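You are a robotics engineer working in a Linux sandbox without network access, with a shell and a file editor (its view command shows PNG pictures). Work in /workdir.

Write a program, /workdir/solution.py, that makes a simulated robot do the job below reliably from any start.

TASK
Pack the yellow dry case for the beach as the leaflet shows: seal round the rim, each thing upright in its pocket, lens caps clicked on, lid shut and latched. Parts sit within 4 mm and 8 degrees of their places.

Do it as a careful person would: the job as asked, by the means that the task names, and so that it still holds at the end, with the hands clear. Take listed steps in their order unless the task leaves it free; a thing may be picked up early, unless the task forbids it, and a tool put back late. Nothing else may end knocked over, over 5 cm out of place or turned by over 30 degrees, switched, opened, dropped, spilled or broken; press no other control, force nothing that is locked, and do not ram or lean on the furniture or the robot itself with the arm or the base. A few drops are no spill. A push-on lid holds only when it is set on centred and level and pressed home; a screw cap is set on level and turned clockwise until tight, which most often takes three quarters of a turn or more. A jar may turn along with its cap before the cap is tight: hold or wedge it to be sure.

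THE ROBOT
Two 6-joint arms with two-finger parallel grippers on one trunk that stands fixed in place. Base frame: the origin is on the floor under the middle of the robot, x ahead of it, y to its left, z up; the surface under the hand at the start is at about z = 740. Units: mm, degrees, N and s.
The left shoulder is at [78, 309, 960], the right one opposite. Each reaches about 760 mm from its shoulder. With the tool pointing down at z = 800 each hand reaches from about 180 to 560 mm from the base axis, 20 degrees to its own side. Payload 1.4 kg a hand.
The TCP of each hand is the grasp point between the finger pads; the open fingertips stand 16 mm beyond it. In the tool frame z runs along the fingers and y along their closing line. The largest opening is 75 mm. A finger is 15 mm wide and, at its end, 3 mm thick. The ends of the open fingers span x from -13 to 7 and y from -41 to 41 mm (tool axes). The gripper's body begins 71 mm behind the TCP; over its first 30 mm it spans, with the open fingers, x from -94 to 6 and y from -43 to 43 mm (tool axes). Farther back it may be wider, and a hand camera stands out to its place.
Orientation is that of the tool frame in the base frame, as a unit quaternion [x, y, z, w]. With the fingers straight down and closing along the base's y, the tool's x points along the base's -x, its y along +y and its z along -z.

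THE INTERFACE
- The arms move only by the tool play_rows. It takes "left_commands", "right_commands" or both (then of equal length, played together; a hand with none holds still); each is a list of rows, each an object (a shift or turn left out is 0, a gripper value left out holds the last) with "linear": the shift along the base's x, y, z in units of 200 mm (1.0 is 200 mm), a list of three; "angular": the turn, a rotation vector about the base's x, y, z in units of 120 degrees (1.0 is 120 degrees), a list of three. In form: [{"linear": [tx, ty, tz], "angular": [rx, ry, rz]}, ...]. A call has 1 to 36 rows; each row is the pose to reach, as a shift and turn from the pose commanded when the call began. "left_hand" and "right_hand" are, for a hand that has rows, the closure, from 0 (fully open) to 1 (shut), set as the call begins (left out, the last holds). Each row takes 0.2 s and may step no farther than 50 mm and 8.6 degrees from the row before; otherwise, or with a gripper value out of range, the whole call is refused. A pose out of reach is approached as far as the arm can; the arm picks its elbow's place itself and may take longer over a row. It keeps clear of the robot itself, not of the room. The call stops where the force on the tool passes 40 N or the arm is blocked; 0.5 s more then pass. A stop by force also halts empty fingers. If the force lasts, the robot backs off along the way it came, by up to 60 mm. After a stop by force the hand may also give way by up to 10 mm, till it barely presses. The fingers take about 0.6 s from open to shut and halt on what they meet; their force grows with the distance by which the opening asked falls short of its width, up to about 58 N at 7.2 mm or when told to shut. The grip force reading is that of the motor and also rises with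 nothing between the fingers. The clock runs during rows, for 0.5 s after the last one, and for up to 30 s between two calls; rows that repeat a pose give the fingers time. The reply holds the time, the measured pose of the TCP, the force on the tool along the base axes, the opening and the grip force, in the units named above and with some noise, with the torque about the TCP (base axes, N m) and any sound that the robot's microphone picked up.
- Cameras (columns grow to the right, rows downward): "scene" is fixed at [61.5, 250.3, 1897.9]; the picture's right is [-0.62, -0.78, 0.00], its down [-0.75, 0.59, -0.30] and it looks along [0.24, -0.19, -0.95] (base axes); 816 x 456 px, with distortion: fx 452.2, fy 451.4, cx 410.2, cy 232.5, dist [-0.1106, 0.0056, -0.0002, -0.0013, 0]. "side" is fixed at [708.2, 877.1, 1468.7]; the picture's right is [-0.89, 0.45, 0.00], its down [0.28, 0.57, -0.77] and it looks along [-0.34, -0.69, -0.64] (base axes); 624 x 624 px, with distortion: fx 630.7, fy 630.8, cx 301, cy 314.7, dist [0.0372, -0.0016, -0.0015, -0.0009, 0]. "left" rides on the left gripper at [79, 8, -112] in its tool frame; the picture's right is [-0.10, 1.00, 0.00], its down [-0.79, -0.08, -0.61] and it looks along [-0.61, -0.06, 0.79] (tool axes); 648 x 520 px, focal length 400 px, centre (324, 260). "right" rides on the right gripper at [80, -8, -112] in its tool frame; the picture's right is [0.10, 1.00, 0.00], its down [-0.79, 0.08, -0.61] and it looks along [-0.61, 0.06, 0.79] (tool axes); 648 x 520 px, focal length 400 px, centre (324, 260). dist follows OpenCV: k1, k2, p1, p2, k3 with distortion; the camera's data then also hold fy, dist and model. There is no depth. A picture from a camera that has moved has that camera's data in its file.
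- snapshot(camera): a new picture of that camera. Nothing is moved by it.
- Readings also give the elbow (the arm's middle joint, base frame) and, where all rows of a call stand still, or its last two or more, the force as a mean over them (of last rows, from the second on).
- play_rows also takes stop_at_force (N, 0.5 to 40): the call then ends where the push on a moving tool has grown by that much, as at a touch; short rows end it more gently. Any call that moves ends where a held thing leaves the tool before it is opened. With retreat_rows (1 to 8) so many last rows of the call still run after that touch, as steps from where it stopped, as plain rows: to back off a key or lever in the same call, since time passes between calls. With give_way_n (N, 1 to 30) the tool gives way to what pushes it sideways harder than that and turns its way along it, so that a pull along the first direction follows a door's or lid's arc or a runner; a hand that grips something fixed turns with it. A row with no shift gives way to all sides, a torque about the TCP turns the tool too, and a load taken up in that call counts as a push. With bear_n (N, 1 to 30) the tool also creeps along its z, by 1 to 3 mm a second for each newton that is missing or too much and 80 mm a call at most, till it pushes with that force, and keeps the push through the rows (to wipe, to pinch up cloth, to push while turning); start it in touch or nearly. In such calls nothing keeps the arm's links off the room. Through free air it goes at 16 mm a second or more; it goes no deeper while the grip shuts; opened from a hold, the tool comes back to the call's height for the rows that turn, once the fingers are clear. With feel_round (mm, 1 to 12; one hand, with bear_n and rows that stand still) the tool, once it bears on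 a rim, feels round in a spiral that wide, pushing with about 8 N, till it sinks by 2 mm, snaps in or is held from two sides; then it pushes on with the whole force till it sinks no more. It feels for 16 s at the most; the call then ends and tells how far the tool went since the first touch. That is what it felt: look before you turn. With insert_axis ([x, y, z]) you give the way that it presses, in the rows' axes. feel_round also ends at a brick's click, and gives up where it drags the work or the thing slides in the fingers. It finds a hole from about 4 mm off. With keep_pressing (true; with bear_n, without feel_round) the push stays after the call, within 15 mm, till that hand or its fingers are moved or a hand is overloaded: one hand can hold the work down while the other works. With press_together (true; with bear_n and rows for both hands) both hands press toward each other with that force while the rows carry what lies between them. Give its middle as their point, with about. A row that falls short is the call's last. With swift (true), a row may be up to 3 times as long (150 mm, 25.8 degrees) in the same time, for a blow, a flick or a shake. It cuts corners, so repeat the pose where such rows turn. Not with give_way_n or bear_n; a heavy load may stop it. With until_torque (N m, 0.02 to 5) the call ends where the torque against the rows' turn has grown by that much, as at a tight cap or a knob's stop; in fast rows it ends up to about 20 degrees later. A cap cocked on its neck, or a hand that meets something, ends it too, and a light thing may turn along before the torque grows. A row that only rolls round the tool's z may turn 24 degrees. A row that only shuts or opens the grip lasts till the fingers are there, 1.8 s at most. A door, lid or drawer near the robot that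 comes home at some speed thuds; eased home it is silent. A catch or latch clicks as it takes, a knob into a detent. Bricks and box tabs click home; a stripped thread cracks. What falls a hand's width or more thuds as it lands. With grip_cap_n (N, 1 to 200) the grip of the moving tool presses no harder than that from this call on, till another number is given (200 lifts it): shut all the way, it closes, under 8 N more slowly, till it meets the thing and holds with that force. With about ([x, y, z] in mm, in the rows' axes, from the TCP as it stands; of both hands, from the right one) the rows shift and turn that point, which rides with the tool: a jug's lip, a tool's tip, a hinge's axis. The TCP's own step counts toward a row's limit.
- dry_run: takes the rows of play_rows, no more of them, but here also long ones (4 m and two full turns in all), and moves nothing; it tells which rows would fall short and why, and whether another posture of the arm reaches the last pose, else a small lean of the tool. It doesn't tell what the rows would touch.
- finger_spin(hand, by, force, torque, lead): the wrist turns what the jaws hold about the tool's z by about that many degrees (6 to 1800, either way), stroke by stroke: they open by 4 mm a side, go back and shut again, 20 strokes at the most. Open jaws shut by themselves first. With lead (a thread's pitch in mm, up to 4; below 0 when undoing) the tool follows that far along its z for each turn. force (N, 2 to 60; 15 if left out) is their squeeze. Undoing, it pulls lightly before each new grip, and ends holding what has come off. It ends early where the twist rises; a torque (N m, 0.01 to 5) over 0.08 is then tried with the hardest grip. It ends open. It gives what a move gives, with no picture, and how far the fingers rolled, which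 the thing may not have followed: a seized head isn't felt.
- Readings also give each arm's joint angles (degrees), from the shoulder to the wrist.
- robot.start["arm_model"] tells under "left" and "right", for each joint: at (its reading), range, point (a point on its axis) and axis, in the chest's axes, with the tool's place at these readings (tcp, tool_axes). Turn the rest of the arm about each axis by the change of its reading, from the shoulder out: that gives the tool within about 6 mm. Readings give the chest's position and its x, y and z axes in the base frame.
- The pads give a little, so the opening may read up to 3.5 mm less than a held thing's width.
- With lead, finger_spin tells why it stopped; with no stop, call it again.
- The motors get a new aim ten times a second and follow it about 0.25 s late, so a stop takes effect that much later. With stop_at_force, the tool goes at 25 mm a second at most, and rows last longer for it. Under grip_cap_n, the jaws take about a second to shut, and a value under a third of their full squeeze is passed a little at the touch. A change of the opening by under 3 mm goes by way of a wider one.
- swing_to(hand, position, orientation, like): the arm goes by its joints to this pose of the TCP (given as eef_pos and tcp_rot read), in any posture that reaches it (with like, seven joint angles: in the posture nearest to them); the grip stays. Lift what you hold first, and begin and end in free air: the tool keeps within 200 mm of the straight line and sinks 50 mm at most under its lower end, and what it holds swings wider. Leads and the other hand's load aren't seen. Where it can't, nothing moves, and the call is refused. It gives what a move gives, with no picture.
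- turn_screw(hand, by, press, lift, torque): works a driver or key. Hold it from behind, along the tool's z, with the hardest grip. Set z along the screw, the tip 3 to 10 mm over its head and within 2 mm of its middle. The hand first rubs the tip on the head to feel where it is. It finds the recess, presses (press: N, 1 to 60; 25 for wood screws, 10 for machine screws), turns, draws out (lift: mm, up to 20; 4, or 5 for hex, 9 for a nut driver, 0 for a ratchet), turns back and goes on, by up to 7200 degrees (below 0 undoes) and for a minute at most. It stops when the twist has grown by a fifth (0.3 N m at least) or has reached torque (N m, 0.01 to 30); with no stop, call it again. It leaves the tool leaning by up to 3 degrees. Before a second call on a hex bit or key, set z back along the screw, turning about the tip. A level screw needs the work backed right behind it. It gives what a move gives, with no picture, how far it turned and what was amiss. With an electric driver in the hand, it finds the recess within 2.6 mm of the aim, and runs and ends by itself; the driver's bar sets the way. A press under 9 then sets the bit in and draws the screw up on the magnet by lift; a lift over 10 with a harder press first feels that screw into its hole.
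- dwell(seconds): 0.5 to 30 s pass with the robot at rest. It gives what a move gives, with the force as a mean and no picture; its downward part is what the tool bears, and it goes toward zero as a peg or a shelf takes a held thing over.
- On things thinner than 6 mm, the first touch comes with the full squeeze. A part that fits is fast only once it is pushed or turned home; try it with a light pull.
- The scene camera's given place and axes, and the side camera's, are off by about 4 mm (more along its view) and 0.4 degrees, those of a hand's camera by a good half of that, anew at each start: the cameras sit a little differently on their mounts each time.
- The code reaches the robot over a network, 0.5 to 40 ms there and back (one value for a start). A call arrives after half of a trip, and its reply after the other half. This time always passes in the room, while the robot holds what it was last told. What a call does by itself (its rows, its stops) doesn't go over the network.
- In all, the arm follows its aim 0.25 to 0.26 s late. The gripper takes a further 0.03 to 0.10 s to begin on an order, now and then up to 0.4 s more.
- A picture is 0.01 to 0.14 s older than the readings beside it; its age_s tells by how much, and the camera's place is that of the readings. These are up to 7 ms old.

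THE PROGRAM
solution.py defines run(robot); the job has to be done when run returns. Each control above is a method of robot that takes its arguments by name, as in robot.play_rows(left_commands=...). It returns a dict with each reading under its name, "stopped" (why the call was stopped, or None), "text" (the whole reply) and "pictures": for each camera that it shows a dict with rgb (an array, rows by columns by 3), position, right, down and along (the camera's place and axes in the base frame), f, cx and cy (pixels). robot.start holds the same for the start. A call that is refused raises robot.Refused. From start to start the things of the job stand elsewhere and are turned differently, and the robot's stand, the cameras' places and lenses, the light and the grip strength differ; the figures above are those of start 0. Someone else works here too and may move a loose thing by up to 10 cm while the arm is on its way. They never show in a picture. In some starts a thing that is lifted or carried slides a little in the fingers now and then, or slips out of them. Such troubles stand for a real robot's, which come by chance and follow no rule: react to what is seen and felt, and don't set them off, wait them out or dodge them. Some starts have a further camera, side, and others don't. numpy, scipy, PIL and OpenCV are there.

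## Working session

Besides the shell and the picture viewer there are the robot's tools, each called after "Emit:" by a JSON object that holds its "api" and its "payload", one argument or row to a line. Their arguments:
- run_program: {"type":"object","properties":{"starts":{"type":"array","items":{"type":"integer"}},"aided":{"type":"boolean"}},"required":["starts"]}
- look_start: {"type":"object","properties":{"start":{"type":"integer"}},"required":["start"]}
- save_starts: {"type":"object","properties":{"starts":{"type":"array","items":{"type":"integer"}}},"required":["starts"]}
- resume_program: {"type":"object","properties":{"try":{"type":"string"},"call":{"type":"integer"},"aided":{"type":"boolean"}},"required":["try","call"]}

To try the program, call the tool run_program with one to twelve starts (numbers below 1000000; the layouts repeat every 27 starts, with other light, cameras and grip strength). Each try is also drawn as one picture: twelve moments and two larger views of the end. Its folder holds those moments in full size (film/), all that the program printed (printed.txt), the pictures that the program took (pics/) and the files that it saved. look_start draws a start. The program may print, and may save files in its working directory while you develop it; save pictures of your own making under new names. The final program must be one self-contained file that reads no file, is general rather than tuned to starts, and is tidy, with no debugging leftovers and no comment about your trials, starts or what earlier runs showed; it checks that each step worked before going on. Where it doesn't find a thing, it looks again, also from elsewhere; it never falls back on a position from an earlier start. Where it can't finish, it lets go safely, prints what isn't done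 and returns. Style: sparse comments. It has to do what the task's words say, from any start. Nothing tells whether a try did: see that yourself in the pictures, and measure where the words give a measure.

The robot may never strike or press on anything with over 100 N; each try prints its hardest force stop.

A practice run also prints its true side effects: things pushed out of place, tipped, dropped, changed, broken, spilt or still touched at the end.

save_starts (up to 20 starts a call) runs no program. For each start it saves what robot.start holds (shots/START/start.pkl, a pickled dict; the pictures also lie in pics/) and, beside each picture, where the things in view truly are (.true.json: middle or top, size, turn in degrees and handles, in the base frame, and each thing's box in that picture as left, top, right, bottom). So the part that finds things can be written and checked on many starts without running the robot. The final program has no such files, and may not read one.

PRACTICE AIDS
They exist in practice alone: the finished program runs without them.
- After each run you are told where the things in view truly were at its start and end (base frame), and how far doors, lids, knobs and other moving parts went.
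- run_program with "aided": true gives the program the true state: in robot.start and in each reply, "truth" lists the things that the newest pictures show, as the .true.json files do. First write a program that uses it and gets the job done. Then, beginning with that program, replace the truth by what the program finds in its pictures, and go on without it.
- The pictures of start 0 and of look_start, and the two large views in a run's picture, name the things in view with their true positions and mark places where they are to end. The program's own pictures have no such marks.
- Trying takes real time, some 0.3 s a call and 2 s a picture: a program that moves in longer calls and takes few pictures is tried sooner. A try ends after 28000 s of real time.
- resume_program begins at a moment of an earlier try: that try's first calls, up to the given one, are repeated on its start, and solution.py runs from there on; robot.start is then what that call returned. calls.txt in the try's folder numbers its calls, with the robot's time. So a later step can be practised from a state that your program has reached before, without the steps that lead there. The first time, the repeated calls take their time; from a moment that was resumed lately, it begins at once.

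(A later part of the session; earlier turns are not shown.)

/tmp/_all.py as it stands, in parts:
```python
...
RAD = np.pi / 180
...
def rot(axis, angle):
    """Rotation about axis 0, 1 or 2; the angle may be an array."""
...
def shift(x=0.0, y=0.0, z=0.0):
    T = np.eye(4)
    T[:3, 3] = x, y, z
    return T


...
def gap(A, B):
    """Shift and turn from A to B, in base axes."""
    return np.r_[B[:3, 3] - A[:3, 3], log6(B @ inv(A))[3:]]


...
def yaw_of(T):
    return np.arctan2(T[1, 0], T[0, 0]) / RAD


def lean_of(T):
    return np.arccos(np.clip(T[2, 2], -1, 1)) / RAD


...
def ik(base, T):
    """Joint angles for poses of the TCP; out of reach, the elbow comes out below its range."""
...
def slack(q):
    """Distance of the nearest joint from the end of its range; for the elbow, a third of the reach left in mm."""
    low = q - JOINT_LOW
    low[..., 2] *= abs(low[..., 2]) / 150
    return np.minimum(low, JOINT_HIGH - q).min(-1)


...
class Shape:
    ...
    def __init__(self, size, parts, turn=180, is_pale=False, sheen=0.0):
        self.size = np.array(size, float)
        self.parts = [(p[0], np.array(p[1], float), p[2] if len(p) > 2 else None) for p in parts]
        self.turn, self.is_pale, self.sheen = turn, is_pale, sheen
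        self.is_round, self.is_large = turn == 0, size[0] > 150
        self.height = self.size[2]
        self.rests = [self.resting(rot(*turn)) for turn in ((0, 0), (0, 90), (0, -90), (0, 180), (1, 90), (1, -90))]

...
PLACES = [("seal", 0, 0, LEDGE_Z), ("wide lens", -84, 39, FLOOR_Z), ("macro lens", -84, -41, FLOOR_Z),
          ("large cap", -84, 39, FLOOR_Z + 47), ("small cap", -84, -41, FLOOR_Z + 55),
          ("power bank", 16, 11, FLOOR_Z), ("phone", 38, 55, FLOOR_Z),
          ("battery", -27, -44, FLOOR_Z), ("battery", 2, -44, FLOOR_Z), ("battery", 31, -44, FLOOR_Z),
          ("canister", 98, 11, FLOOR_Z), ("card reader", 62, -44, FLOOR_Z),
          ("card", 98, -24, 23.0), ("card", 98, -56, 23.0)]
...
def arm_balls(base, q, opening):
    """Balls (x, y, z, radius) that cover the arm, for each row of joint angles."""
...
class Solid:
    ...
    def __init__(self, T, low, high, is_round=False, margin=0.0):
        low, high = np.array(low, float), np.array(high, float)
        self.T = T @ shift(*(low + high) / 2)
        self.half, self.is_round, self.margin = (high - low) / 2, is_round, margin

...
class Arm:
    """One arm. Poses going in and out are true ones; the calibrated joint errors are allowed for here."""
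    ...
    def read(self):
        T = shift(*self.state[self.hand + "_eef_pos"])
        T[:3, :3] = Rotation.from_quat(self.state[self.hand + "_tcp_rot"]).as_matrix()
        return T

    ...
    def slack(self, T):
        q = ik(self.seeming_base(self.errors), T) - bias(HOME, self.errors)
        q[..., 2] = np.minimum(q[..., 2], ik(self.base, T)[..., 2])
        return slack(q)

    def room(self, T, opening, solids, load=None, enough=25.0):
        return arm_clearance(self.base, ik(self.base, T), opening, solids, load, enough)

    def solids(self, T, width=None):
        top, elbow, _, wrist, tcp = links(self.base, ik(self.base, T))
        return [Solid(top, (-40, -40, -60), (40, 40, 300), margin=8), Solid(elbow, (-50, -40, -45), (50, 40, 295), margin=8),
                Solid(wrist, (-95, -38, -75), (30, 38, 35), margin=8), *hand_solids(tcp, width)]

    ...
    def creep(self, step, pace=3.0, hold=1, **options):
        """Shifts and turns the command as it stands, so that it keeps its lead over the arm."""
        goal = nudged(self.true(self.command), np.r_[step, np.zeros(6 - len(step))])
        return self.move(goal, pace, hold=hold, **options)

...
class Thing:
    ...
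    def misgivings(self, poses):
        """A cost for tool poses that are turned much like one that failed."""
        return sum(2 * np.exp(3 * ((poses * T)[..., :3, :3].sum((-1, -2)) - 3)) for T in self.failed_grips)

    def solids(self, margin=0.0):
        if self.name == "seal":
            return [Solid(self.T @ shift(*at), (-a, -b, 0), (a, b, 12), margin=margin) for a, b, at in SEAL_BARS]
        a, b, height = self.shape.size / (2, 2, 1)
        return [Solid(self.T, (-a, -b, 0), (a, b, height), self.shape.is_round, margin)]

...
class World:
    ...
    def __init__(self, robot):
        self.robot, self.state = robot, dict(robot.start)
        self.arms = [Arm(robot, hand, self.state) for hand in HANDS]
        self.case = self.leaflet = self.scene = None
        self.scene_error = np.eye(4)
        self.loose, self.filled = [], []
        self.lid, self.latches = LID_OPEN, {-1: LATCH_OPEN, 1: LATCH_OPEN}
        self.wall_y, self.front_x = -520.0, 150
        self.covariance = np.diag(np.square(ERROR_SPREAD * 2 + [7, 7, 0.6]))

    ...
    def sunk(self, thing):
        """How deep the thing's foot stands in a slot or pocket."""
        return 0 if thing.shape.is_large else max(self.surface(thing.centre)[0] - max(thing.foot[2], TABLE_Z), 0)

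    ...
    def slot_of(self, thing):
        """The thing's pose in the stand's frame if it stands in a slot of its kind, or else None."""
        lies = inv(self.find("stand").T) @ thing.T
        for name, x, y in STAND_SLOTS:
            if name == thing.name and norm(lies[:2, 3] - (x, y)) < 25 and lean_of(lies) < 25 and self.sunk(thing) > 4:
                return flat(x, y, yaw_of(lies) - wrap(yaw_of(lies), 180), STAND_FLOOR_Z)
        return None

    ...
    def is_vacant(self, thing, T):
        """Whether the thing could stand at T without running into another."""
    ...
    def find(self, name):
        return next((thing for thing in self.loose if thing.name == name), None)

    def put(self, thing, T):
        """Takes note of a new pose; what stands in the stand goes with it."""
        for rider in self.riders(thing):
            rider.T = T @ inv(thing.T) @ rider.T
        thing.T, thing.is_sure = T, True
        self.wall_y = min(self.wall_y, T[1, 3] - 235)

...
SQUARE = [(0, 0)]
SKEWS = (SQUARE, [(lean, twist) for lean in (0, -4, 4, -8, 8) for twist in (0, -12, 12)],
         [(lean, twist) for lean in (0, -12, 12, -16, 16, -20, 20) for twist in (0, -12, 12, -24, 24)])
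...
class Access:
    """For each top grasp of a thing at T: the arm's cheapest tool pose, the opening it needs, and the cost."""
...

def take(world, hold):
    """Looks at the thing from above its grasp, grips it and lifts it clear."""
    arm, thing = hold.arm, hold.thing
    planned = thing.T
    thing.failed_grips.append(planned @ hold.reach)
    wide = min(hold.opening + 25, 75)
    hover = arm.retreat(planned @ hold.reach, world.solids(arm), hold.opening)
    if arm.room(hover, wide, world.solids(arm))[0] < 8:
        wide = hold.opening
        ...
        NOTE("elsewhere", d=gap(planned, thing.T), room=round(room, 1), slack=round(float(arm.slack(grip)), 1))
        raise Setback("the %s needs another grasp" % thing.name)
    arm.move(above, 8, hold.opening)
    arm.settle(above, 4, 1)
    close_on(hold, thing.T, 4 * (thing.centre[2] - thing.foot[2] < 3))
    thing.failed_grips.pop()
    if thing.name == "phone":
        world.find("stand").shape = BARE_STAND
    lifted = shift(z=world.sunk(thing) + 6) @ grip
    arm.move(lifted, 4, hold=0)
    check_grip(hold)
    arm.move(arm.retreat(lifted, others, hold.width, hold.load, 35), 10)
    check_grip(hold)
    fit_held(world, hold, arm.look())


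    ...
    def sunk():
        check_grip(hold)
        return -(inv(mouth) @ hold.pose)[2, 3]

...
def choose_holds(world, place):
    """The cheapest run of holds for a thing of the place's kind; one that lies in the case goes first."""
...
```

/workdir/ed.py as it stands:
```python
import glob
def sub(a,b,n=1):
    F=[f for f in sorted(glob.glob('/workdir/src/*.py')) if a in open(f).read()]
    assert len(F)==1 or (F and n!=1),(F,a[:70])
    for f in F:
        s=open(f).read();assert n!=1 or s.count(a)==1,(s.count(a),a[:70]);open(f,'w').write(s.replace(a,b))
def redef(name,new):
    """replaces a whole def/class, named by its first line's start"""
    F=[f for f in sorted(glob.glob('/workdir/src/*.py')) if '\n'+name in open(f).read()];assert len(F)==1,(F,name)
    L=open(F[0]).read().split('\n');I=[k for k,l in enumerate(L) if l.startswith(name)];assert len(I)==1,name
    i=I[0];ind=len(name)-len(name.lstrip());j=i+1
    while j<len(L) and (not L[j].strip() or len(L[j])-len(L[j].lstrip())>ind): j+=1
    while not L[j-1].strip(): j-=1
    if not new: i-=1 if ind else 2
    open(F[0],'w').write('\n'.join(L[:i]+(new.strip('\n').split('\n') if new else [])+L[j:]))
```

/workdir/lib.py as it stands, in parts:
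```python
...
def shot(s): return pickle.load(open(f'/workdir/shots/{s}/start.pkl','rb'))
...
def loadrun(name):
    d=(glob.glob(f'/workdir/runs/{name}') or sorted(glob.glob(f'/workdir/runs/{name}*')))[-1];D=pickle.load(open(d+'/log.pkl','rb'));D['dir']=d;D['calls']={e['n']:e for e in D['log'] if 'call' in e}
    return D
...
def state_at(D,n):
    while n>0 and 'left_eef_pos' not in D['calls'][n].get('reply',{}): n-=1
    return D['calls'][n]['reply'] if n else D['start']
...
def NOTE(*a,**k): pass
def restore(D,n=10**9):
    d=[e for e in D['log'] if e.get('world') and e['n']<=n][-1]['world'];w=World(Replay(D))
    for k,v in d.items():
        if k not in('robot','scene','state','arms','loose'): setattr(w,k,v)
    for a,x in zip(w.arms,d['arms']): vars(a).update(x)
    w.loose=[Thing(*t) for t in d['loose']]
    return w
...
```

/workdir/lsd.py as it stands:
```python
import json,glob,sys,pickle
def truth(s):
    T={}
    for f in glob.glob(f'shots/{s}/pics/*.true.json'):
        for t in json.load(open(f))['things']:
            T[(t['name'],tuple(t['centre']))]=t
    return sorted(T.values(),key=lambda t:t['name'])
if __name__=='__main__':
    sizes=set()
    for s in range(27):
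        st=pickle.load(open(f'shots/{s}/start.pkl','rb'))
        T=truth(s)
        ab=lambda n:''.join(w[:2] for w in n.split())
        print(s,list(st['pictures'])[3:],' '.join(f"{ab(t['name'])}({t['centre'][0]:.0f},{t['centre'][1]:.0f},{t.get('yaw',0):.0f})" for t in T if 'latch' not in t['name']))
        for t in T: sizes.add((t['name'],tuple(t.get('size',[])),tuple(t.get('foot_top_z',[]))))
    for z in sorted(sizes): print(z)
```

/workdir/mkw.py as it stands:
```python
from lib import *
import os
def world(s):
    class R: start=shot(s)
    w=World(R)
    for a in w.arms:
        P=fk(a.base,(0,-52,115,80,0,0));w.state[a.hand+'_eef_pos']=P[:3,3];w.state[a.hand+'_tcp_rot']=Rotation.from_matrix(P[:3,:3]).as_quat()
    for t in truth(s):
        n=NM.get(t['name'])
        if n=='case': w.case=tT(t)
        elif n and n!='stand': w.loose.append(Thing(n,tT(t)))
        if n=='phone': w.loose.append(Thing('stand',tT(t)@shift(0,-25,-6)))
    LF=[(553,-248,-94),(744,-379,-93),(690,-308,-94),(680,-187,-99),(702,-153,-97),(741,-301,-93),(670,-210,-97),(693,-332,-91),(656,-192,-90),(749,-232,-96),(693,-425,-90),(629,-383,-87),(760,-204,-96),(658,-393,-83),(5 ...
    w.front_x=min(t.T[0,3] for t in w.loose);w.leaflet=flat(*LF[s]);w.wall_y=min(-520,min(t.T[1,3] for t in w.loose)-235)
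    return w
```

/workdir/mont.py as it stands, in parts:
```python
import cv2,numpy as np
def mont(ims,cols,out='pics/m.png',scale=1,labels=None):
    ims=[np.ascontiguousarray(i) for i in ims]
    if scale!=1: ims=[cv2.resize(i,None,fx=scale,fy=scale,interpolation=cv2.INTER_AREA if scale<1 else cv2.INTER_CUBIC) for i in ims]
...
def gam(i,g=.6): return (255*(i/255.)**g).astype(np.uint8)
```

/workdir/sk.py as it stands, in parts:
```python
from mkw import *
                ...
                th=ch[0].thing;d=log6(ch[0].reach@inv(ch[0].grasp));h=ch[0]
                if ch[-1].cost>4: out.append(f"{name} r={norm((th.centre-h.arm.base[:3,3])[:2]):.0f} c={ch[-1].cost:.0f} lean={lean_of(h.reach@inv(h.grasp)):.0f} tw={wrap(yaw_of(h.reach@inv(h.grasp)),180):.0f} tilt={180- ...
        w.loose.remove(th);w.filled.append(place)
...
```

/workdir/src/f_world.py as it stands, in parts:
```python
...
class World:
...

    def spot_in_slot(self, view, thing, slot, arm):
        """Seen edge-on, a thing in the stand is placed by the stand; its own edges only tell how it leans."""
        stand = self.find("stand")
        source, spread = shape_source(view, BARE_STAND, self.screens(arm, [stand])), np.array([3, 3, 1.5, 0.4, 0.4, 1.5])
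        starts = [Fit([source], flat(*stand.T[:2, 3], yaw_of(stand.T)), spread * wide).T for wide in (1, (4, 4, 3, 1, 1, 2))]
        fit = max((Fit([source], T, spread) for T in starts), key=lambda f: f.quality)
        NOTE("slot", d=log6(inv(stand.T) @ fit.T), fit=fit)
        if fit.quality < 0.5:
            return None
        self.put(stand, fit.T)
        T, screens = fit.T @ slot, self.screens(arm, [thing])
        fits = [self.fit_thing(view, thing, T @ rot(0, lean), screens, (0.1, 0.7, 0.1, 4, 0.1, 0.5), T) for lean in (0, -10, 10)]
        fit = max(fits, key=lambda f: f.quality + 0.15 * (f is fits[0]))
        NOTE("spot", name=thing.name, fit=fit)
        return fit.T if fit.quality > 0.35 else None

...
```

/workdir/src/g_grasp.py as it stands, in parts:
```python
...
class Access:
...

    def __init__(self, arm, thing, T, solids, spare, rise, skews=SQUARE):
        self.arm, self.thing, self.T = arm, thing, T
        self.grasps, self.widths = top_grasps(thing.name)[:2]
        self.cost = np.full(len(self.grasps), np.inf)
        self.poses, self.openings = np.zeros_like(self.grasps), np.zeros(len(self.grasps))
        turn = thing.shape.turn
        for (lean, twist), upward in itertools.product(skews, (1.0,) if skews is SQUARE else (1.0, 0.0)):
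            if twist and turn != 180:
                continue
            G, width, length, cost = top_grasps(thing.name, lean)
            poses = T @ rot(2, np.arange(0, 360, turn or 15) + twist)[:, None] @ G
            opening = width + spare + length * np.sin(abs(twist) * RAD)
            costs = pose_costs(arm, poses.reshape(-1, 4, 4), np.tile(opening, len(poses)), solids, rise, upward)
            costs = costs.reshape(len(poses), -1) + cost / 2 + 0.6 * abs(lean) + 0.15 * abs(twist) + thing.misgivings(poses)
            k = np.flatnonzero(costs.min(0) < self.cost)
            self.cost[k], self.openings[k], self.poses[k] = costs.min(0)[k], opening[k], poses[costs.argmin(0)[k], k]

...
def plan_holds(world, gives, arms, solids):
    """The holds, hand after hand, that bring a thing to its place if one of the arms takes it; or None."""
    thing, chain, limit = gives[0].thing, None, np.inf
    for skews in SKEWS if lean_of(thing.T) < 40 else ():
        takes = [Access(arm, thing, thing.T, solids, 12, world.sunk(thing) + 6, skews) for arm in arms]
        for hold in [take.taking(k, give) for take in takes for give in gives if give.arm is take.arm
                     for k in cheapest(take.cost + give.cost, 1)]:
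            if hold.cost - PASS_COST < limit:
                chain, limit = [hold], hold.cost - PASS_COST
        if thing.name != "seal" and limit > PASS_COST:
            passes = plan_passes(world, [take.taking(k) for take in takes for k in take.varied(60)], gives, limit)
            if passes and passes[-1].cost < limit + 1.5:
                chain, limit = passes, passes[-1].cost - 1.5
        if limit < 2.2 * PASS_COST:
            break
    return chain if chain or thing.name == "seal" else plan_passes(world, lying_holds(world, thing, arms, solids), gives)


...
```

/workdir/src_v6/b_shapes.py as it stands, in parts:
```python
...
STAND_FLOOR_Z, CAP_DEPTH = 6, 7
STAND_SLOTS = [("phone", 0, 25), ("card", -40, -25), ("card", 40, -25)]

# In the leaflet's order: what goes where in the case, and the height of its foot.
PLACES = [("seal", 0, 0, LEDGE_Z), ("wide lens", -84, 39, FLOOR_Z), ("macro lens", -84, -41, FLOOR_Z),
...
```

```bash
cd /workdir; export OMP_NUM_THREADS=1; cp -r src src_v7; python3 - <<'E'
from ed import *
sub('''STAND_SLOTS = [("phone", 0, 25), ("card", -40, -25), ("card", 40, -25)]
''','''STAND_SLOTS = [("phone", 0, 25), ("card", -40, -25), ("card", 40, -25)]
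SLOT_PLAY = {"phone": 10, "card": 7}
''')
sub('''    def spot_in_slot(self''','''    def overlean(self, thing, poses):
        """How far pads at these poses lean the thing outward beyond its slot's play, which wedges it in the stand."""
        slot = self.slot_of(thing)
        if slot is None:
            return 0
        outward = self.find("stand").T[:3, 1] * slot[1, 3]
        lean = -np.arcsin(poses[..., 2, 1] * np.sign(poses[..., :3, 1] @ outward)) / RAD
        return np.maximum(lean - SLOT_PLAY[thing.name], 0)

    def spot_in_slot(self''')
sub("def __init__(self, arm, thing, T, solids, spare, rise, skews=SQUARE):","def __init__(self, arm, thing, T, solids, spare, rise, skews, qualms=lambda poses: 0):")
sub("0.15 * abs(twist) + thing.misgivings(poses)","0.15 * abs(twist) + qualms(poses)")
sub('''    for skews in SKEWS if lean_of(thing.T) < 40 else ():
        takes = [Access(arm, thing, thing.T, solids, 12, world.sunk(thing) + 6, skews) for arm in arms]''','''
    def qualms(poses):
        return thing.misgivings(poses) + (world.overlean(thing, poses) / 2) ** 2

    for skews in SKEWS if lean_of(thing.T) < 40 else ():
        takes = [Access(arm, thing, thing.T, solids, 12, world.sunk(thing) + 6, skews, qualms) for arm in arms]''')
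E
sed -i 's/ p={len(ch)-1}/ p={len(ch)-1} {h.arm.hand[0]}/' sk.py; (python3 - 1 3 9 < sk.py & python3 - 12 16 26 < sk.py; wait)
```

```text
12 phone r=626 c=25 lean=20 tw=0 tilt=40 p=1 r | card r=585 c=10 lean=8 tw=0 tilt=45 p=0 r | card r=570 c=15 lean=12 tw=0 tilt=20 p=0 r
1 phone r=546 c=15 lean=16 tw=0 tilt=40 p=0 r
16 phone r=610 c=19 lean=16 tw=0 tilt=35 p=1 r | card r=551 c=5 lean=4 tw=0 tilt=35 p=0 r | card r=576 c=6 lean=0 tw=0 tilt=55 p=0 r
26 phone r=600 c=15 lean=20 tw=0 tilt=25 p=0 r | card r=546 c=6 lean=8 tw=0 tilt=15 p=0 r | card r=559 c=7 lean=8 tw=0 tilt=30 p=0 r
3 phone r=518 c=9 lean=0 tw=0 tilt=65 p=1 r | card r=601 c=16 lean=12 tw=0 tilt=35 p=0 l | card r=454 c=18 lean=0 tw=0 tilt=30 p=3 r
9 phone r=681 c=8 lean=0 tw=0 tilt=50 p=0 l | card r=693 c=16 lean=4 tw=0 tilt=60 p=2 l
```

```bash
cd /workdir; grep -H "plan name=card hand.*passes=[1-9]" runs/*/o.txt | cut -c1-120; for r in 027_start9 027_start3 019_start9 019_start3; do grep -H "plan name=\(card\|phone\) hand" runs/$r/o.txt; done; python3 - <<'E'
from lib import *
ims=[cv2.resize(gam(shot(s)['pictures']['scene']['rgb']),None,fx=1.1,fy=1.1) for s in (3,9,12,26)]
cv2.imwrite('/tmp/m.png',np.vstack([np.hstack(ims[:2]),np.hstack(ims[2:])])[:,:,::-1])
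E
```

```text
runs/019_start3/o.txt:537 plan name=card hand=left cost=19.2 passes=2 tilt=45
runs/019_start3/o.txt:580 plan name=card hand=left cost=19.2 passes=2 tilt=45
runs/019_start3/o.txt:623 plan name=card hand=left cost=13.5 passes=2 tilt=30
runs/019_start3/o.txt:666 plan name=card hand=left cost=19.2 passes=2 tilt=45
runs/019_start3/o.txt:709 plan name=card hand=left cost=19.2 passes=2 tilt=45
runs/019_start3/o.txt:752 plan name=card hand=left cost=13.5 passes=2 tilt=30
runs/019_start3/o.txt:801 plan name=card hand=left cost=13.5 passes=2 tilt=30
runs/019_start9/o.txt:563 plan name=card hand=right cost=18.8 passes=2 tilt=35
runs/019_start9/o.txt:750 plan name=card hand=left cost=9.6 passes=2 tilt=20
runs/019_start9/o.txt:798 plan name=card hand=left cost=9.6 passes=2 tilt=20
runs/024_start12/o.txt:532 plan name=card hand=right cost=18.2 passes=1 tilt=75
runs/024_start19/o.txt:560 plan name=card hand=right cost=7.2 passes=1 tilt=105
runs/025_start27/o.txt:587 plan name=card hand=right cost=21.2 passes=2 tilt=90
runs/025_start27/o.txt:597 plan name=card hand=right cost=21.5 passes=2 tilt=90
runs/025_start40/o.txt:627 plan name=card hand=right cost=20.9 passes=2 tilt=90
runs/025_start45/o.txt:549 plan name=card hand=right cost=20.9 passes=2 tilt=90
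runs/027_start24/o.txt:582 plan name=card hand=left cost=6.5 passes=1 tilt=165
runs/027_start26/o.txt:472 plan name=card hand=left cost=6.5 passes=1 tilt=150
runs/027_start26/o.txt:484 plan name=card hand=right cost=8.3 passes=1 tilt=180
runs/027_start26/o.txt:504 plan name=card hand=right cost=8.3 passes=1 tilt=150
runs/027_start5/o.txt:785 plan name=card hand=right cost=7.7 passes=1 tilt=135
runs/027_start5/o.txt:795 plan name=card hand=right cost=8.8 passes=1 tilt=135
runs/027_start5/o.txt:805 plan name=card hand=right cost=9.7 passes=1 tilt=135
runs/027_start5/o.txt:841 plan name=card hand=right cost=16.5 passes=2 tilt=105
runs/027_start5/o.txt:845 plan name=card hand=right cost=9.5 passes=1 tilt=150
runs/027_start5/o.txt:855 plan name=card hand=right cost=18.9 passes=3 tilt=90
runs/027_start5/o.txt:865 plan name=card hand=left cost=19.5 passes=2 tilt=90
runs/027_start5/o.txt:883 plan name=card hand=right cost=11.5 passes=1 tilt=150
runs/027_start5/o.txt:893 plan name=card hand=right cost=13.0 passes=1 tilt=120
runs/027_start5/o.txt:903 plan name=card hand=right cost=14.4 passes=1 tilt=150
runs/027_start5/o.txt:913 plan name=card hand=right cost=15.9 passes=1 tilt=120
runs/027_start5/o.txt:935 plan name=card hand=right cost=9.9 passes=1 tilt=165
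runs/027_start9/o.txt:497 plan name=card hand=right cost=19.4 passes=2 tilt=10
runs/028_start5/o.txt:832 plan name=card hand=left cost=20.8 passes=2 tilt=90
runs/028_start5/o.txt:853 plan name=card hand=left cost=22.3 passes=2 tilt=90
runs/027_start9/o.txt:261 plan name=phone hand=left cost=21.2 passes=2 tilt=55
runs/027_start9/o.txt:466 plan name=card hand=left cost=7.1 passes=0 tilt=40
runs/027_start9/o.txt:497 plan name=card hand=right cost=19.4 passes=2 tilt=10
runs/027_start3/o.txt:221 plan name=phone hand=right cost=9.0 passes=1 tilt=50
runs/027_start3/o.txt:395 plan name=card hand=left cost=9.1 passes=0 tilt=35
runs/027_start3/o.txt:423 plan name=card hand=left cost=13.0 passes=0 tilt=35
runs/019_start9/o.txt:270 plan name=phone hand=left cost=19.8 passes=2 tilt=55
runs/019_start9/o.txt:275 plan name=phone hand=left cost=20.2 passes=2 tilt=55
runs/019_start9/o.txt:527 plan name=card hand=left cost=6.9 passes=0 tilt=40
runs/019_start9/o.txt:563 plan name=card hand=right cost=18.8 passes=2 tilt=35
runs/019_start9/o.txt:750 plan name=card hand=left cost=9.6 passes=2 tilt=20
runs/019_start9/o.txt:798 plan name=card hand=left cost=9.6 passes=2 tilt=20
runs/019_start3/o.txt:232 plan name=phone hand=right cost=9.2 passes=1 tilt=50
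runs/019_start3/o.txt:460 plan name=card hand=left cost=8.3 passes=0 tilt=35
runs/019_start3/o.txt:471 plan name=card hand=left cost=12.1 passes=0 tilt=35
runs/019_start3/o.txt:495 plan name=card hand=left cost=12.6 passes=0 tilt=35
runs/019_start3/o.txt:537 plan name=card hand=left cost=19.2 passes=2 tilt=45
runs/019_start3/o.txt:580 plan name=card hand=left cost=19.2 passes=2 tilt=45
runs/019_start3/o.txt:623 plan name=card hand=left cost=13.5 passes=2 tilt=30
runs/019_start3/o.txt:666 plan name=card hand=left cost=19.2 passes=2 tilt=45
runs/019_start3/o.txt:709 plan name=card hand=left cost=19.2 passes=2 tilt=45
runs/019_start3/o.txt:752 plan name=card hand=left cost=13.5 passes=2 tilt=30
runs/019_start3/o.txt:758 plan name=card hand=left cost=7.2 passes=0 tilt=25
runs/019_start3/o.txt:801 plan name=card hand=left cost=13.5 passes=2 tilt=30
```

View /tmp/m.png

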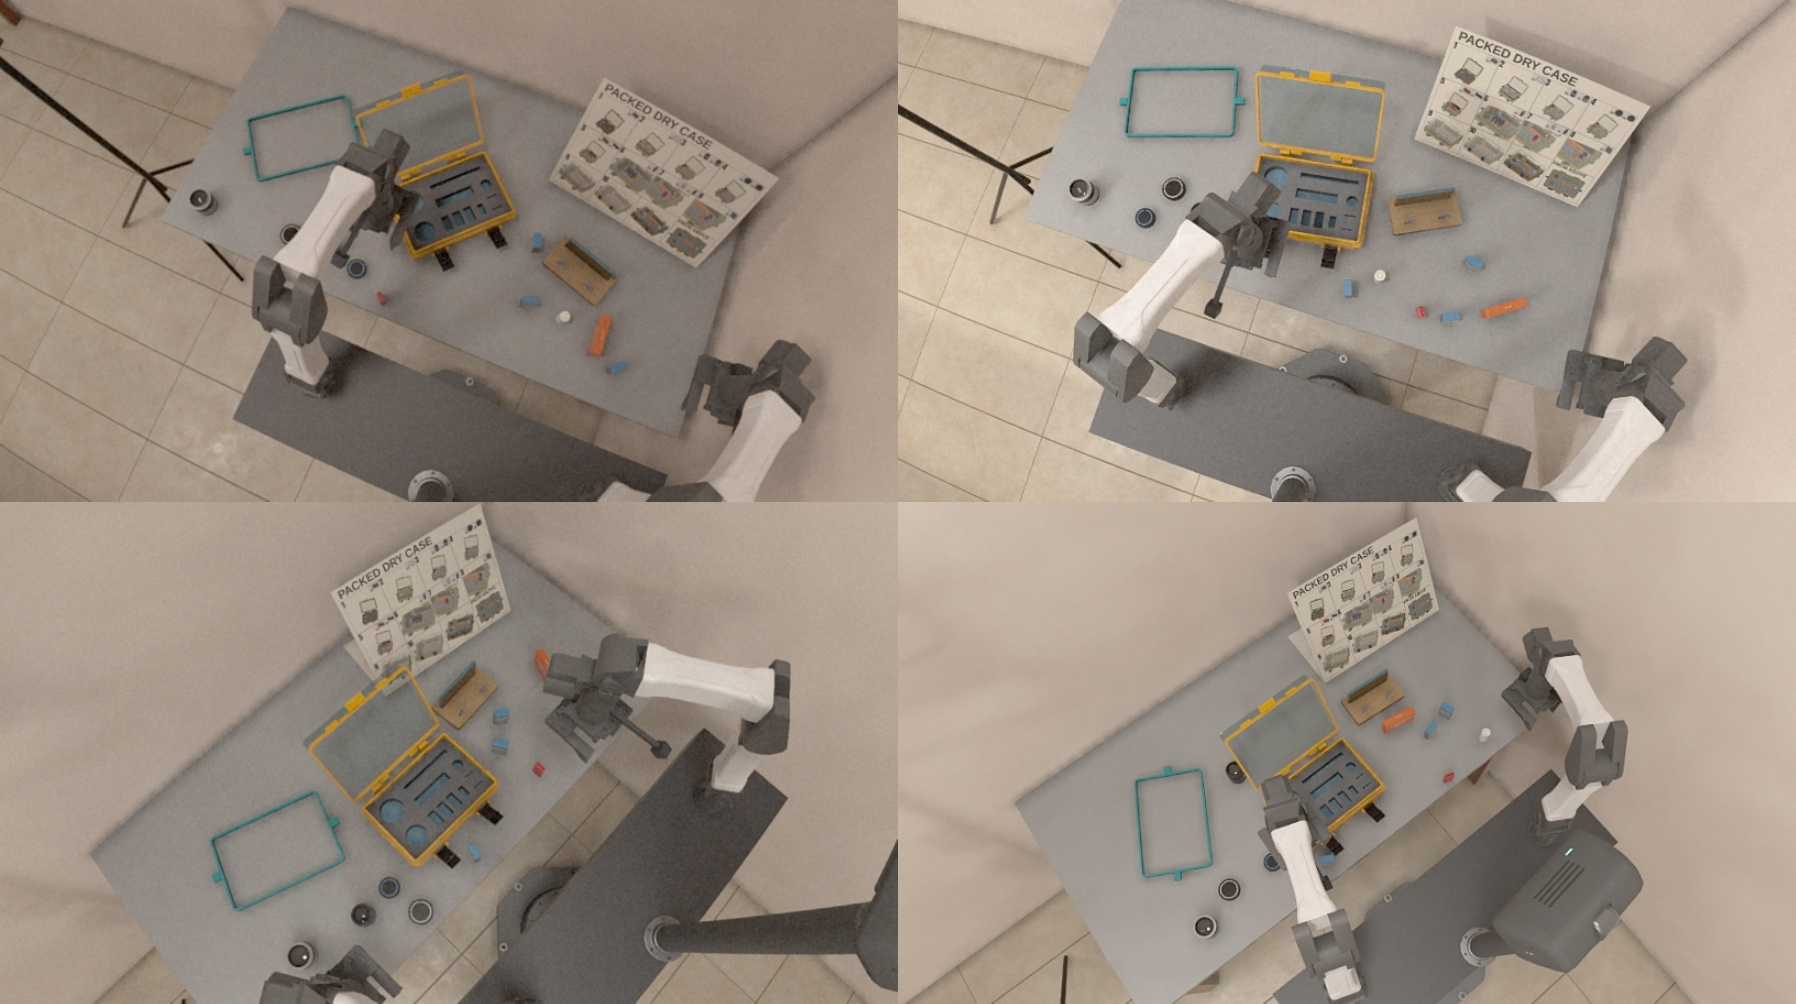

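```bash
cd /workdir; export OMP_NUM_THREADS=1; python3 - <<'E'
from ed import *
sub("(world.overlean(thing, poses) / 2) ** 2","(world.overlean(thing, poses) / 4) ** 2")
sub('''        self.wall_y, self.front_x = -520.0, 150
''','''        self.wall_y, self.front_x, self.stand_leeway = -520.0, 150, 36
''')
sub('''def take(world, hold):''','''def straighten(world, hold, grip):
    """Sets a gripped thing so straight that its slot lets it go; if the arm needs that, the stand comes a little nearer."""
    arm, stand = hold.arm, world.find("stand")
    pivot = shift(*(grip @ inv(hold.grasp))[:3, 3] + (0, 0, 6)) @ rot(2, yaw_of(stand.T))
    turn = world.overlean(hold.thing, grip) * np.sign(world.slot_of(hold.thing)[1, 3])
    inward = (arm.base - grip)[:2, 3] / norm((arm.base - grip)[:2, 3])
    for part, distance in itertools.product((1, 0.8, 0.6, 0.4), range(0, world.stand_leeway + 1, 2)):
        drawn = shift(*inward * distance)
        T = drawn @ pivot @ rot(0, part * turn) @ inv(pivot) @ grip
        if arm.slack(shift(z=12) @ T) > 1.5 and world.is_vacant(stand, drawn @ stand.T):
            NOTE("straighten", turn=round(turn, 1), part=part, distance=distance)
            arm.creep(gap(grip, T), 1.5)
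            world.put(stand, drawn @ stand.T)
            world.stand_leeway -= distance
            return T
    return grip


def take(world, hold):''')
sub('''    lifted = shift(z=world.sunk(thing) + 6) @ grip
''','''    if world.overlean(thing, grip) > 0.5:
        grip = straighten(world, hold, grip)
    lifted = shift(z=world.sunk(thing) + 6) @ grip
''')
E
cat > sk3.py <<'E'
from mkw import *
import lib
lib.NOTE=lambda t,**k: print('   ',t,k) if t=='straighten' else 0
Arm.creep=lambda *a,**k:None
for s in map(int,sys.argv[1:]):
    w=world(s)
    for place in PLACES:
        name=place[0];th=w.find(name)
        if th is None: w.filled.append(place);continue
        if name in('phone','card'):
            ch,th=choose_holds(w,place);h=ch[0];th=h.thing;g=th.T@h.reach
            print(s,name,h.arm.hand,len(ch)-1,round(ch[-1].cost),w.overlean(th,g))
            if w.overlean(th,g)>.5: print('   ->',w.overlean(th,straighten(w,h,g)))
        w.loose.remove(th);w.filled.append(place)
E
(python3 - 3 9 < sk3.py >/tmp/a.txt & python3 - 12 26 < sk3.py >/tmp/b.txt; wait); cat /tmp/a.txt /tmp/b.txt
python3 - <<'E'
from lib import *
D=loadrun('031_start5');w=restore(D);w.state.update(state_at(D,478));L,R=w.arms
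q=ik(R.base,R.read);print(q,ik(L.base,L.read),R.read[:3,3],L.read[:3,3])
B=arm_balls(R.base,q,44)[0]
for i,s in enumerate(L.solids(L.read)):
    d=s.distance(B[:,:3])-B[:,3];print(i,d.min().round(),len(B)-d.argmin(),B[d.argmin()])
print('true',R.room(R.pose,44,L.solids(L.pose),None,200.),R.errors,L.errors)
print(D['calls'][477]['reply']['text'][-300:], len(D['calls'][477]['args']['right_commands']))
E
```

```text
3 phone right 1 9 0.0
3 card left 0 12 5.0
    straighten {'turn': np.float64(-5.0), 'part': 1, 'distance': 12}
   -> 1.7763568394002505e-15
3 card left 0 14 5.0
    straighten {'turn': np.float64(-5.0), 'part': 1, 'distance': 14}
   -> 1.7763568394002505e-15
9 phone left 0 8 0.0
9 card left 0 4 0.0
9 card left 2 16 0.0
12 phone right 1 25 0.0
12 card right 0 10 1.0
    straighten {'turn': np.float64(-1.0), 'part': 1, 'distance': 2}
   -> 0.0
12 card right 0 10 5.0
    straighten {'turn': np.float64(-5.0), 'part': 1, 'distance': 6}
   -> 8.881784197001252e-16
26 phone right 0 15 0.0
26 card right 0 6 1.0
    straighten {'turn': np.float64(-1.0), 'part': 1, 'distance': 0}
   -> 0.0
26 card right 0 6 1.0
    straighten {'turn': np.float64(-1.0), 'part': 1, 'distance': 0}
   -> 0.0
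[ 74.21  52.03  59.97  52.17 -18.42 -98.88] [  0.55 -52.17 115.52  79.45  -0.48   0.51] [298.3 197.7 878.4] [ 173.8  300.1 1067.4]
0 38.0 39 [198.83 236.05 927.7   13.  ]
1 156.0 11 [ 190.02  159.71 1086.31   45.  ]
2 110.0 11 [ 190.02  159.71 1086.31   45.  ]
3 80.0 11 [ 190.02  159.71 1086.31   45.  ]
4 39.0 11 [ 190.02  159.71 1086.31   45.  ]
5 97.0 11 [ 190.02  159.71 1086.31   45.  ]
6 -10.0 12 [ 212.51  239.26 1033.04   38.  ]
true [37.36] [-0.02  0.34 -0.09 10.02  2.64 -1.61  0.03  0.05  0.34  1.58 -1.53  0.73] [ 0.29 -0.09 -0.08  1.41  0.38  2.85  0.03  0.06  0.5   1.75  0.56 -0.57]
t hand out of reach, approached as far as the arm can: row 28 (row 28: the arm would meet the other arm; short by 14.0 mm and 3.0 degrees)
right joints allow a turn about the tool's z of: [0.0, -10.0]
chest position: [-0.0, -0.1, 960.1]
chest axes: [[1.0, 0.0, 0.0], [0.0, 1.0, 0.0], [0.0, 0.0, 1.0]] 30
```

```bash
cd /workdir; for r in 031_start31 031_start34; do echo == $r; sed -n '/plan name=latch/,$p' runs/$r/o.txt | cut -c1-120; done; grep -c "plan name=latch" runs/02[78]*/o.txt runs/031*/o.txt | tr '\n' ' ' | sed 's/runs\///g; s/\/o.txt//g'
```

```text
== 031_start31
446 plan name=latch hand=left end=0 yaw=90 tilts=[17.5 35. ]
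452 swing at=54.5 lead=[0.5 1. 3.1] width=29.5
453 swing at=41.0 lead=[0.6 2.6 3.3] width=29.2
454 swing at=33.0 lead=[0.5 8.2 4.8] width=29.5
455 swing at=28.5 lead=[0.4 15.7 7.3] width=29.5
461 case d=[2.6 -3.1 2.8 -0.1 -0.9 -1.2] q=0.79/148
461 latch angle=30
461 plan name=latch hand=left end=0 yaw=90 tilts=[27.5 35. ]
468 swing at=28.0 lead=[0.6 9.6 5.1] width=29.5
469 swing at=29.0 lead=[1.7 22. 8.6] width=29.5
470 press lead=[24.3 -3. 9.2 -0.1 -6.2 0. ] f=[-12.1 -0.4 8.9]
471 press lead=[26.9 -2.9 9.8 -0.2 -6.7 -0. ] f=[-13.2 1.2 12.1]
472 press lead=[29.2 -3.1 9.9 -0.2 -7.2 -0. ] f=[-13.7 0. 12.1]
473 press lead=[29.4 -3.1 9.7 -0.2 -7.4 0.1] f=[-13.8 0.6 13.9]
474 press lead=[30.8 -3.5 10.2 -0.2 -7.7 0.1] f=[-14.8 1. 15.4]
475 press lead=[29.5 -3.2 9.5 -0.3 -7.4 -0. ] f=[-12.8 0.8 17.5]
476 TEXT heard: click
476 press lead=[17.5 -2.8 6.9 -0.1 -4.7 -0.2] f=[-7.8 -1.1 9. ]
479 plan name=latch hand=left end=0 yaw=90 tilts=[17.5 35. ]
484 swing at=54.0 lead=[0.2 0.4 3.3] width=29.5
485 swing at=45.0 lead=[0.4 5.5 5.1] width=29.8
486 swing at=36.0 lead=[1.3 9.7 6.4] width=29.5
487 swing at=29.5 lead=[2.6 16.5 7.4] width=29.5
488 swing at=26.0 lead=[3.5 19.5 7.6] width=29.5
489 press lead=[19.6 -4.5 7.1 -0.7 -5.3 1. ] f=[-9.9 2.1 4.9]
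490 press lead=[18.4 -4.3 6.1 -0.7 -5.1 1.2] f=[-8.6 3.4 5.4]
491 press lead=[17.9 -4.3 6. -0.8 -4.8 1.3] f=[-8.8 2.2 7.1]
492 press lead=[16.7 -4.2 5.8 -0.9 -4.6 1.3] f=[-7.4 1.9 4.9]
493 press lead=[16.4 -4.1 5.9 -0.9 -4.3 1.4] f=[-7.4 2.4 3.3]
494 TEXT heard: click
494 press lead=[16.2 -3.9 6.2 -1. -4.3 1.5] f=[-7. 1.8 2.6]
498 cpu 62
== 031_start34
547 plan name=latch hand=left end=0 yaw=90 tilts=[17.5 35. ]
554 swing at=56.0 lead=[-0. 2.5 3.9] width=29.4
555 swing at=44.5 lead=[-0.6 5.1 4.9] width=29.4
556 swing at=35.5 lead=[0.7 9.7 6.5] width=29.4
557 swing at=32.0 lead=[0.2 18.4 9.4] width=29.4
563 case d=[0.8 -3.5 3.7 -0.7 0.5 -0.2] q=0.68/142
563 latch angle=35
563 plan name=latch hand=left end=0 yaw=90 tilts=[27.5 35. ]
570 swing at=32.0 lead=[-0.4 7.8 5.3] width=29.5
571 swing at=32.0 lead=[0.6 18.2 10. ] width=29.5
577 case d=[0.4 -3.1 3.2 -0.7 0.4 -0.1] q=0.68/142
577 latch angle=35
577 plan name=latch hand=left end=0 yaw=90 tilts=[27.5 35. ]
584 swing at=28.0 lead=[-0.3 6.1 3.9] width=29.5
585 swing at=28.5 lead=[0.1 17.3 8.4] width=29.5
586 swing at=29.0 lead=[0.1 21.7 9.8] width=29.5
587 press lead=[23.6 -6. 10.8 -1.7 -5.1 -0. ] f=[-11.6 3.6 11.4]
588 press lead=[25.9 -6.9 11.3 -1.8 -5.6 -0.1] f=[-11.4 2.7 11.2]
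589 press lead=[28. -7.1 11.9 -2.1 -6.3 0. ] f=[-11.1 4.2 11.5]
590 press lead=[30.1 -7.7 12.5 -2.2 -6.5 -0.1] f=[-13.2 5.2 13.9]
591 press lead=[30.8 -8.1 12.2 -2.4 -6.7 -0.1] f=[-12.7 3.5 13.3]
592 press lead=[13.3 -3.6 6.6 -1.4 -2.7 0.2] f=[-4.8 1.8 6.2]
593 press lead=[15.9 -4.2 7.7 -1.6 -3.1 0. ] f=[-12.9 3.5 10.2]
594 press lead=[18.4 -6.1 8.7 -1.7 -3.8 -0.1] f=[-15.2 5. 10.3]
595 press lead=[21.6 -5.6 9.4 -1.8 -4.4 -0. ] f=[-15.5 4.7 11.5]
597 TEXT heard: click
598 plan name=latch hand=right end=0 yaw=-90 tilts=[-17.5 -27.5]
605 swing at=57.5 lead=[0.8 3.6 6.6] width=29.5
606 swing at=43.5 lead=[0.7 5. 5.8] width=29.5
607 swing at=35.0 lead=[0.1 9.6 7.9] width=29.5
608 swing at=12.5 lead=[0.2 4.7 4. ] width=29.5
609 swing at=7.5 lead=[0. 5.3 4.3] width=29.5
610 press lead=[4.3 -1.3 5.5 -0.3 -1.5 -0.2] f=[-2.4 -3.7 -2.2]
611 TEXT heard: click
611 press lead=[5.5 -1.8 6.6 -0.3 -1.6 -0.2] f=[-2.3 -1.9 -4. ]
615 cpu 79
027_start1:2 027_start10:2 027_start20:2 027_start22:3 027_start23:2 027_start24:2 027_start25:2 027_start26:2 027_start3:2 027_start41:2 027_start5:2 027_start9:2 028_start12:2 028_start15:2 028_start16:2 028_start17:2 028_start18:2 028_start20:2 028_start21:2 028_start23:2 028_start24:2 028_start26:2 028_start28:2 028_start5:3 031_start29:2 031_start31:3 031_start33:2 031_start34:4 031_start35:2 031_start37:2 031_start38:2 031_start39:0 031_start46:0 031_start49:2 031_start5:1 031_start59:1 
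```

```bash
cd /workdir; python3 - <<'E'
from lib import *
rows=[]
for d in sorted(glob.glob('runs/02[78]*')+glob.glob('runs/03*')):
    nm=d.split('/')[-1];D=loadrun(nm);cur=None;k=0
    for e in D['log']:
        if e.get('tag')=='plan':
            cur=None
            if e['name']=='latch': k+=1;cur=[nm,k,e['hand'][0],e['yaw'],e['tilts'],[],[]];rows.append(cur)
        if cur and e.get('tag')=='swing': cur[5].append((int(e['at']),int(norm(e['lead']))))
        if cur and e.get('tag')=='press': cur[6].append(int(norm(e['lead'][:3])))
for r in sorted(rows,key=lambda r:(r[3],r[4][1])):
    m=max([x[1] for x in r[5]]+r[6]+[0]);print(f"{r[0][1:3]}_{r[0][9:]}#{r[1]}{r[2]} {r[3]} {r[4][0]:.0f}>{r[4][1]:.0f} max={m} n={len(r[6])}",end=' | ')
E
```

```text
31_34#4r -90 -18>-28 max=12 n=2 | 31_5#1r -90 -18>-28 max=0 n=0 | 31_59#1r -90 -18>-28 max=0 n=0 | 27_3#2l -90 -8>-15 max=14 n=4 | 27_22#3r -90 -2>-12 max=18 n=5 | 27_3#1l -90 -10>-12 max=11 n=3 | 31_49#2r -90 -5>-12 max=13 n=3 | 31_38#1l -90 10>8 max=8 n=3 | 27_20#1l 90 12>28 max=22 n=9 | 27_20#2l 90 12>28 max=19 n=9 | 27_41#1l 90 12>28 max=23 n=9 | 27_41#2l 90 12>28 max=19 n=9 | 28_15#1l 90 12>28 max=11 n=4 | 28_15#2l 90 12>28 max=13 n=4 | 28_17#1l 90 12>28 max=15 n=4 | 28_17#2l 90 12>28 max=14 n=4 | 28_20#1l 90 12>28 max=11 n=3 | 28_20#2l 90 12>28 max=12 n=4 | 27_22#1l 90 15>32 max=38 n=7 | 27_22#2l 90 28>32 max=24 n=9 | 31_33#2l 90 15>32 max=20 n=5 | 31_35#1l 90 12>32 max=18 n=5 | 31_35#2l 90 12>32 max=12 n=4 | 31_49#1l 90 15>32 max=20 n=4 | 27_1#1l 90 18>35 max=19 n=5 | 27_1#2l 90 18>35 max=18 n=6 | 27_10#1l 90 18>35 max=12 n=5 | 27_10#2l 90 18>35 max=19 n=6 | 27_23#1l 90 18>35 max=26 n=7 | 27_23#2l 90 18>35 max=19 n=5 | 27_24#1l 90 18>35 max=23 n=5 | 27_24#2l 90 18>35 max=20 n=6 | 27_25#1l 90 18>35 max=20 n=4 | 27_25#2l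 90 18>35 max=15 n=4 | 27_26#1l 90 18>35 max=18 n=6 | 27_26#2l 90 18>35 max=16 n=6 | 27_5#1l 90 18>35 max=18 n=6 | 27_5#2l 90 15>35 max=17 n=5 | 27_9#1l 90 18>35 max=22 n=5 | 27_9#2l 90 18>35 max=13 n=4 | 28_12#1l 90 18>35 max=22 n=6 | 28_12#2l 90 18>35 max=17 n=5 | 28_16#1l 90 18>35 max=18 n=5 | 28_16#2l 90 18>35 max=22 n=6 | 28_18#1r 90 18>35 max=12 n=1 | 28_18#2r 90 18>35 max=8 n=1 | 28_21#1l 90 18>35 max=17 n=6 | 28_21#2l 90 18>35 max=16 n=5 | 28_23#1l 90 18>35 max=24 n=6 | 28_23#2l 90 18>35 max=21 n=6 | 28_24#1l 90 18>35 max=24 n=6 | 28_24#2l 90 18>35 max=16 n=5 | 28_26#1l 90 18>35 max=16 n=5 | 28_26#2l 90 18>35 max=17 n=6 | 28_28#1l 90 18>35 max=15 n=5 | 28_28#2l 90 18>35 max=13 n=4 | 28_5#1l 90 18>35 max=22 n=0 | 28_5#2l 90 28>35 max=18 n=6 | 28_5#3l 90 18>35 max=18 n=6 | 31_29#1l 90 18>35 max=16 n=6 | 31_29#2l 90 18>35 max=9 n=3 | 31_31#1l 90 18>35 max=17 n=0 | 31_31#2l 90 28>35 max=32 n=7 | 31_31#3l 90 18>35 max=21 n=6 | 31_33#1l 90 15>35 max=20 n=6 | 31_34#1l 90 18>35 max=20 n=0 | 31_34#2l 90 28>35 max=20 n=0 | 31_34#3l 90 28>35 max=34 n=9 | 31_37#1l 90 18>35 max=18 n=6 | 31_37#2l 90 18>35 max=18 n=6 | 31_38#2r 90 18>35 max=14 n=5 | 
```

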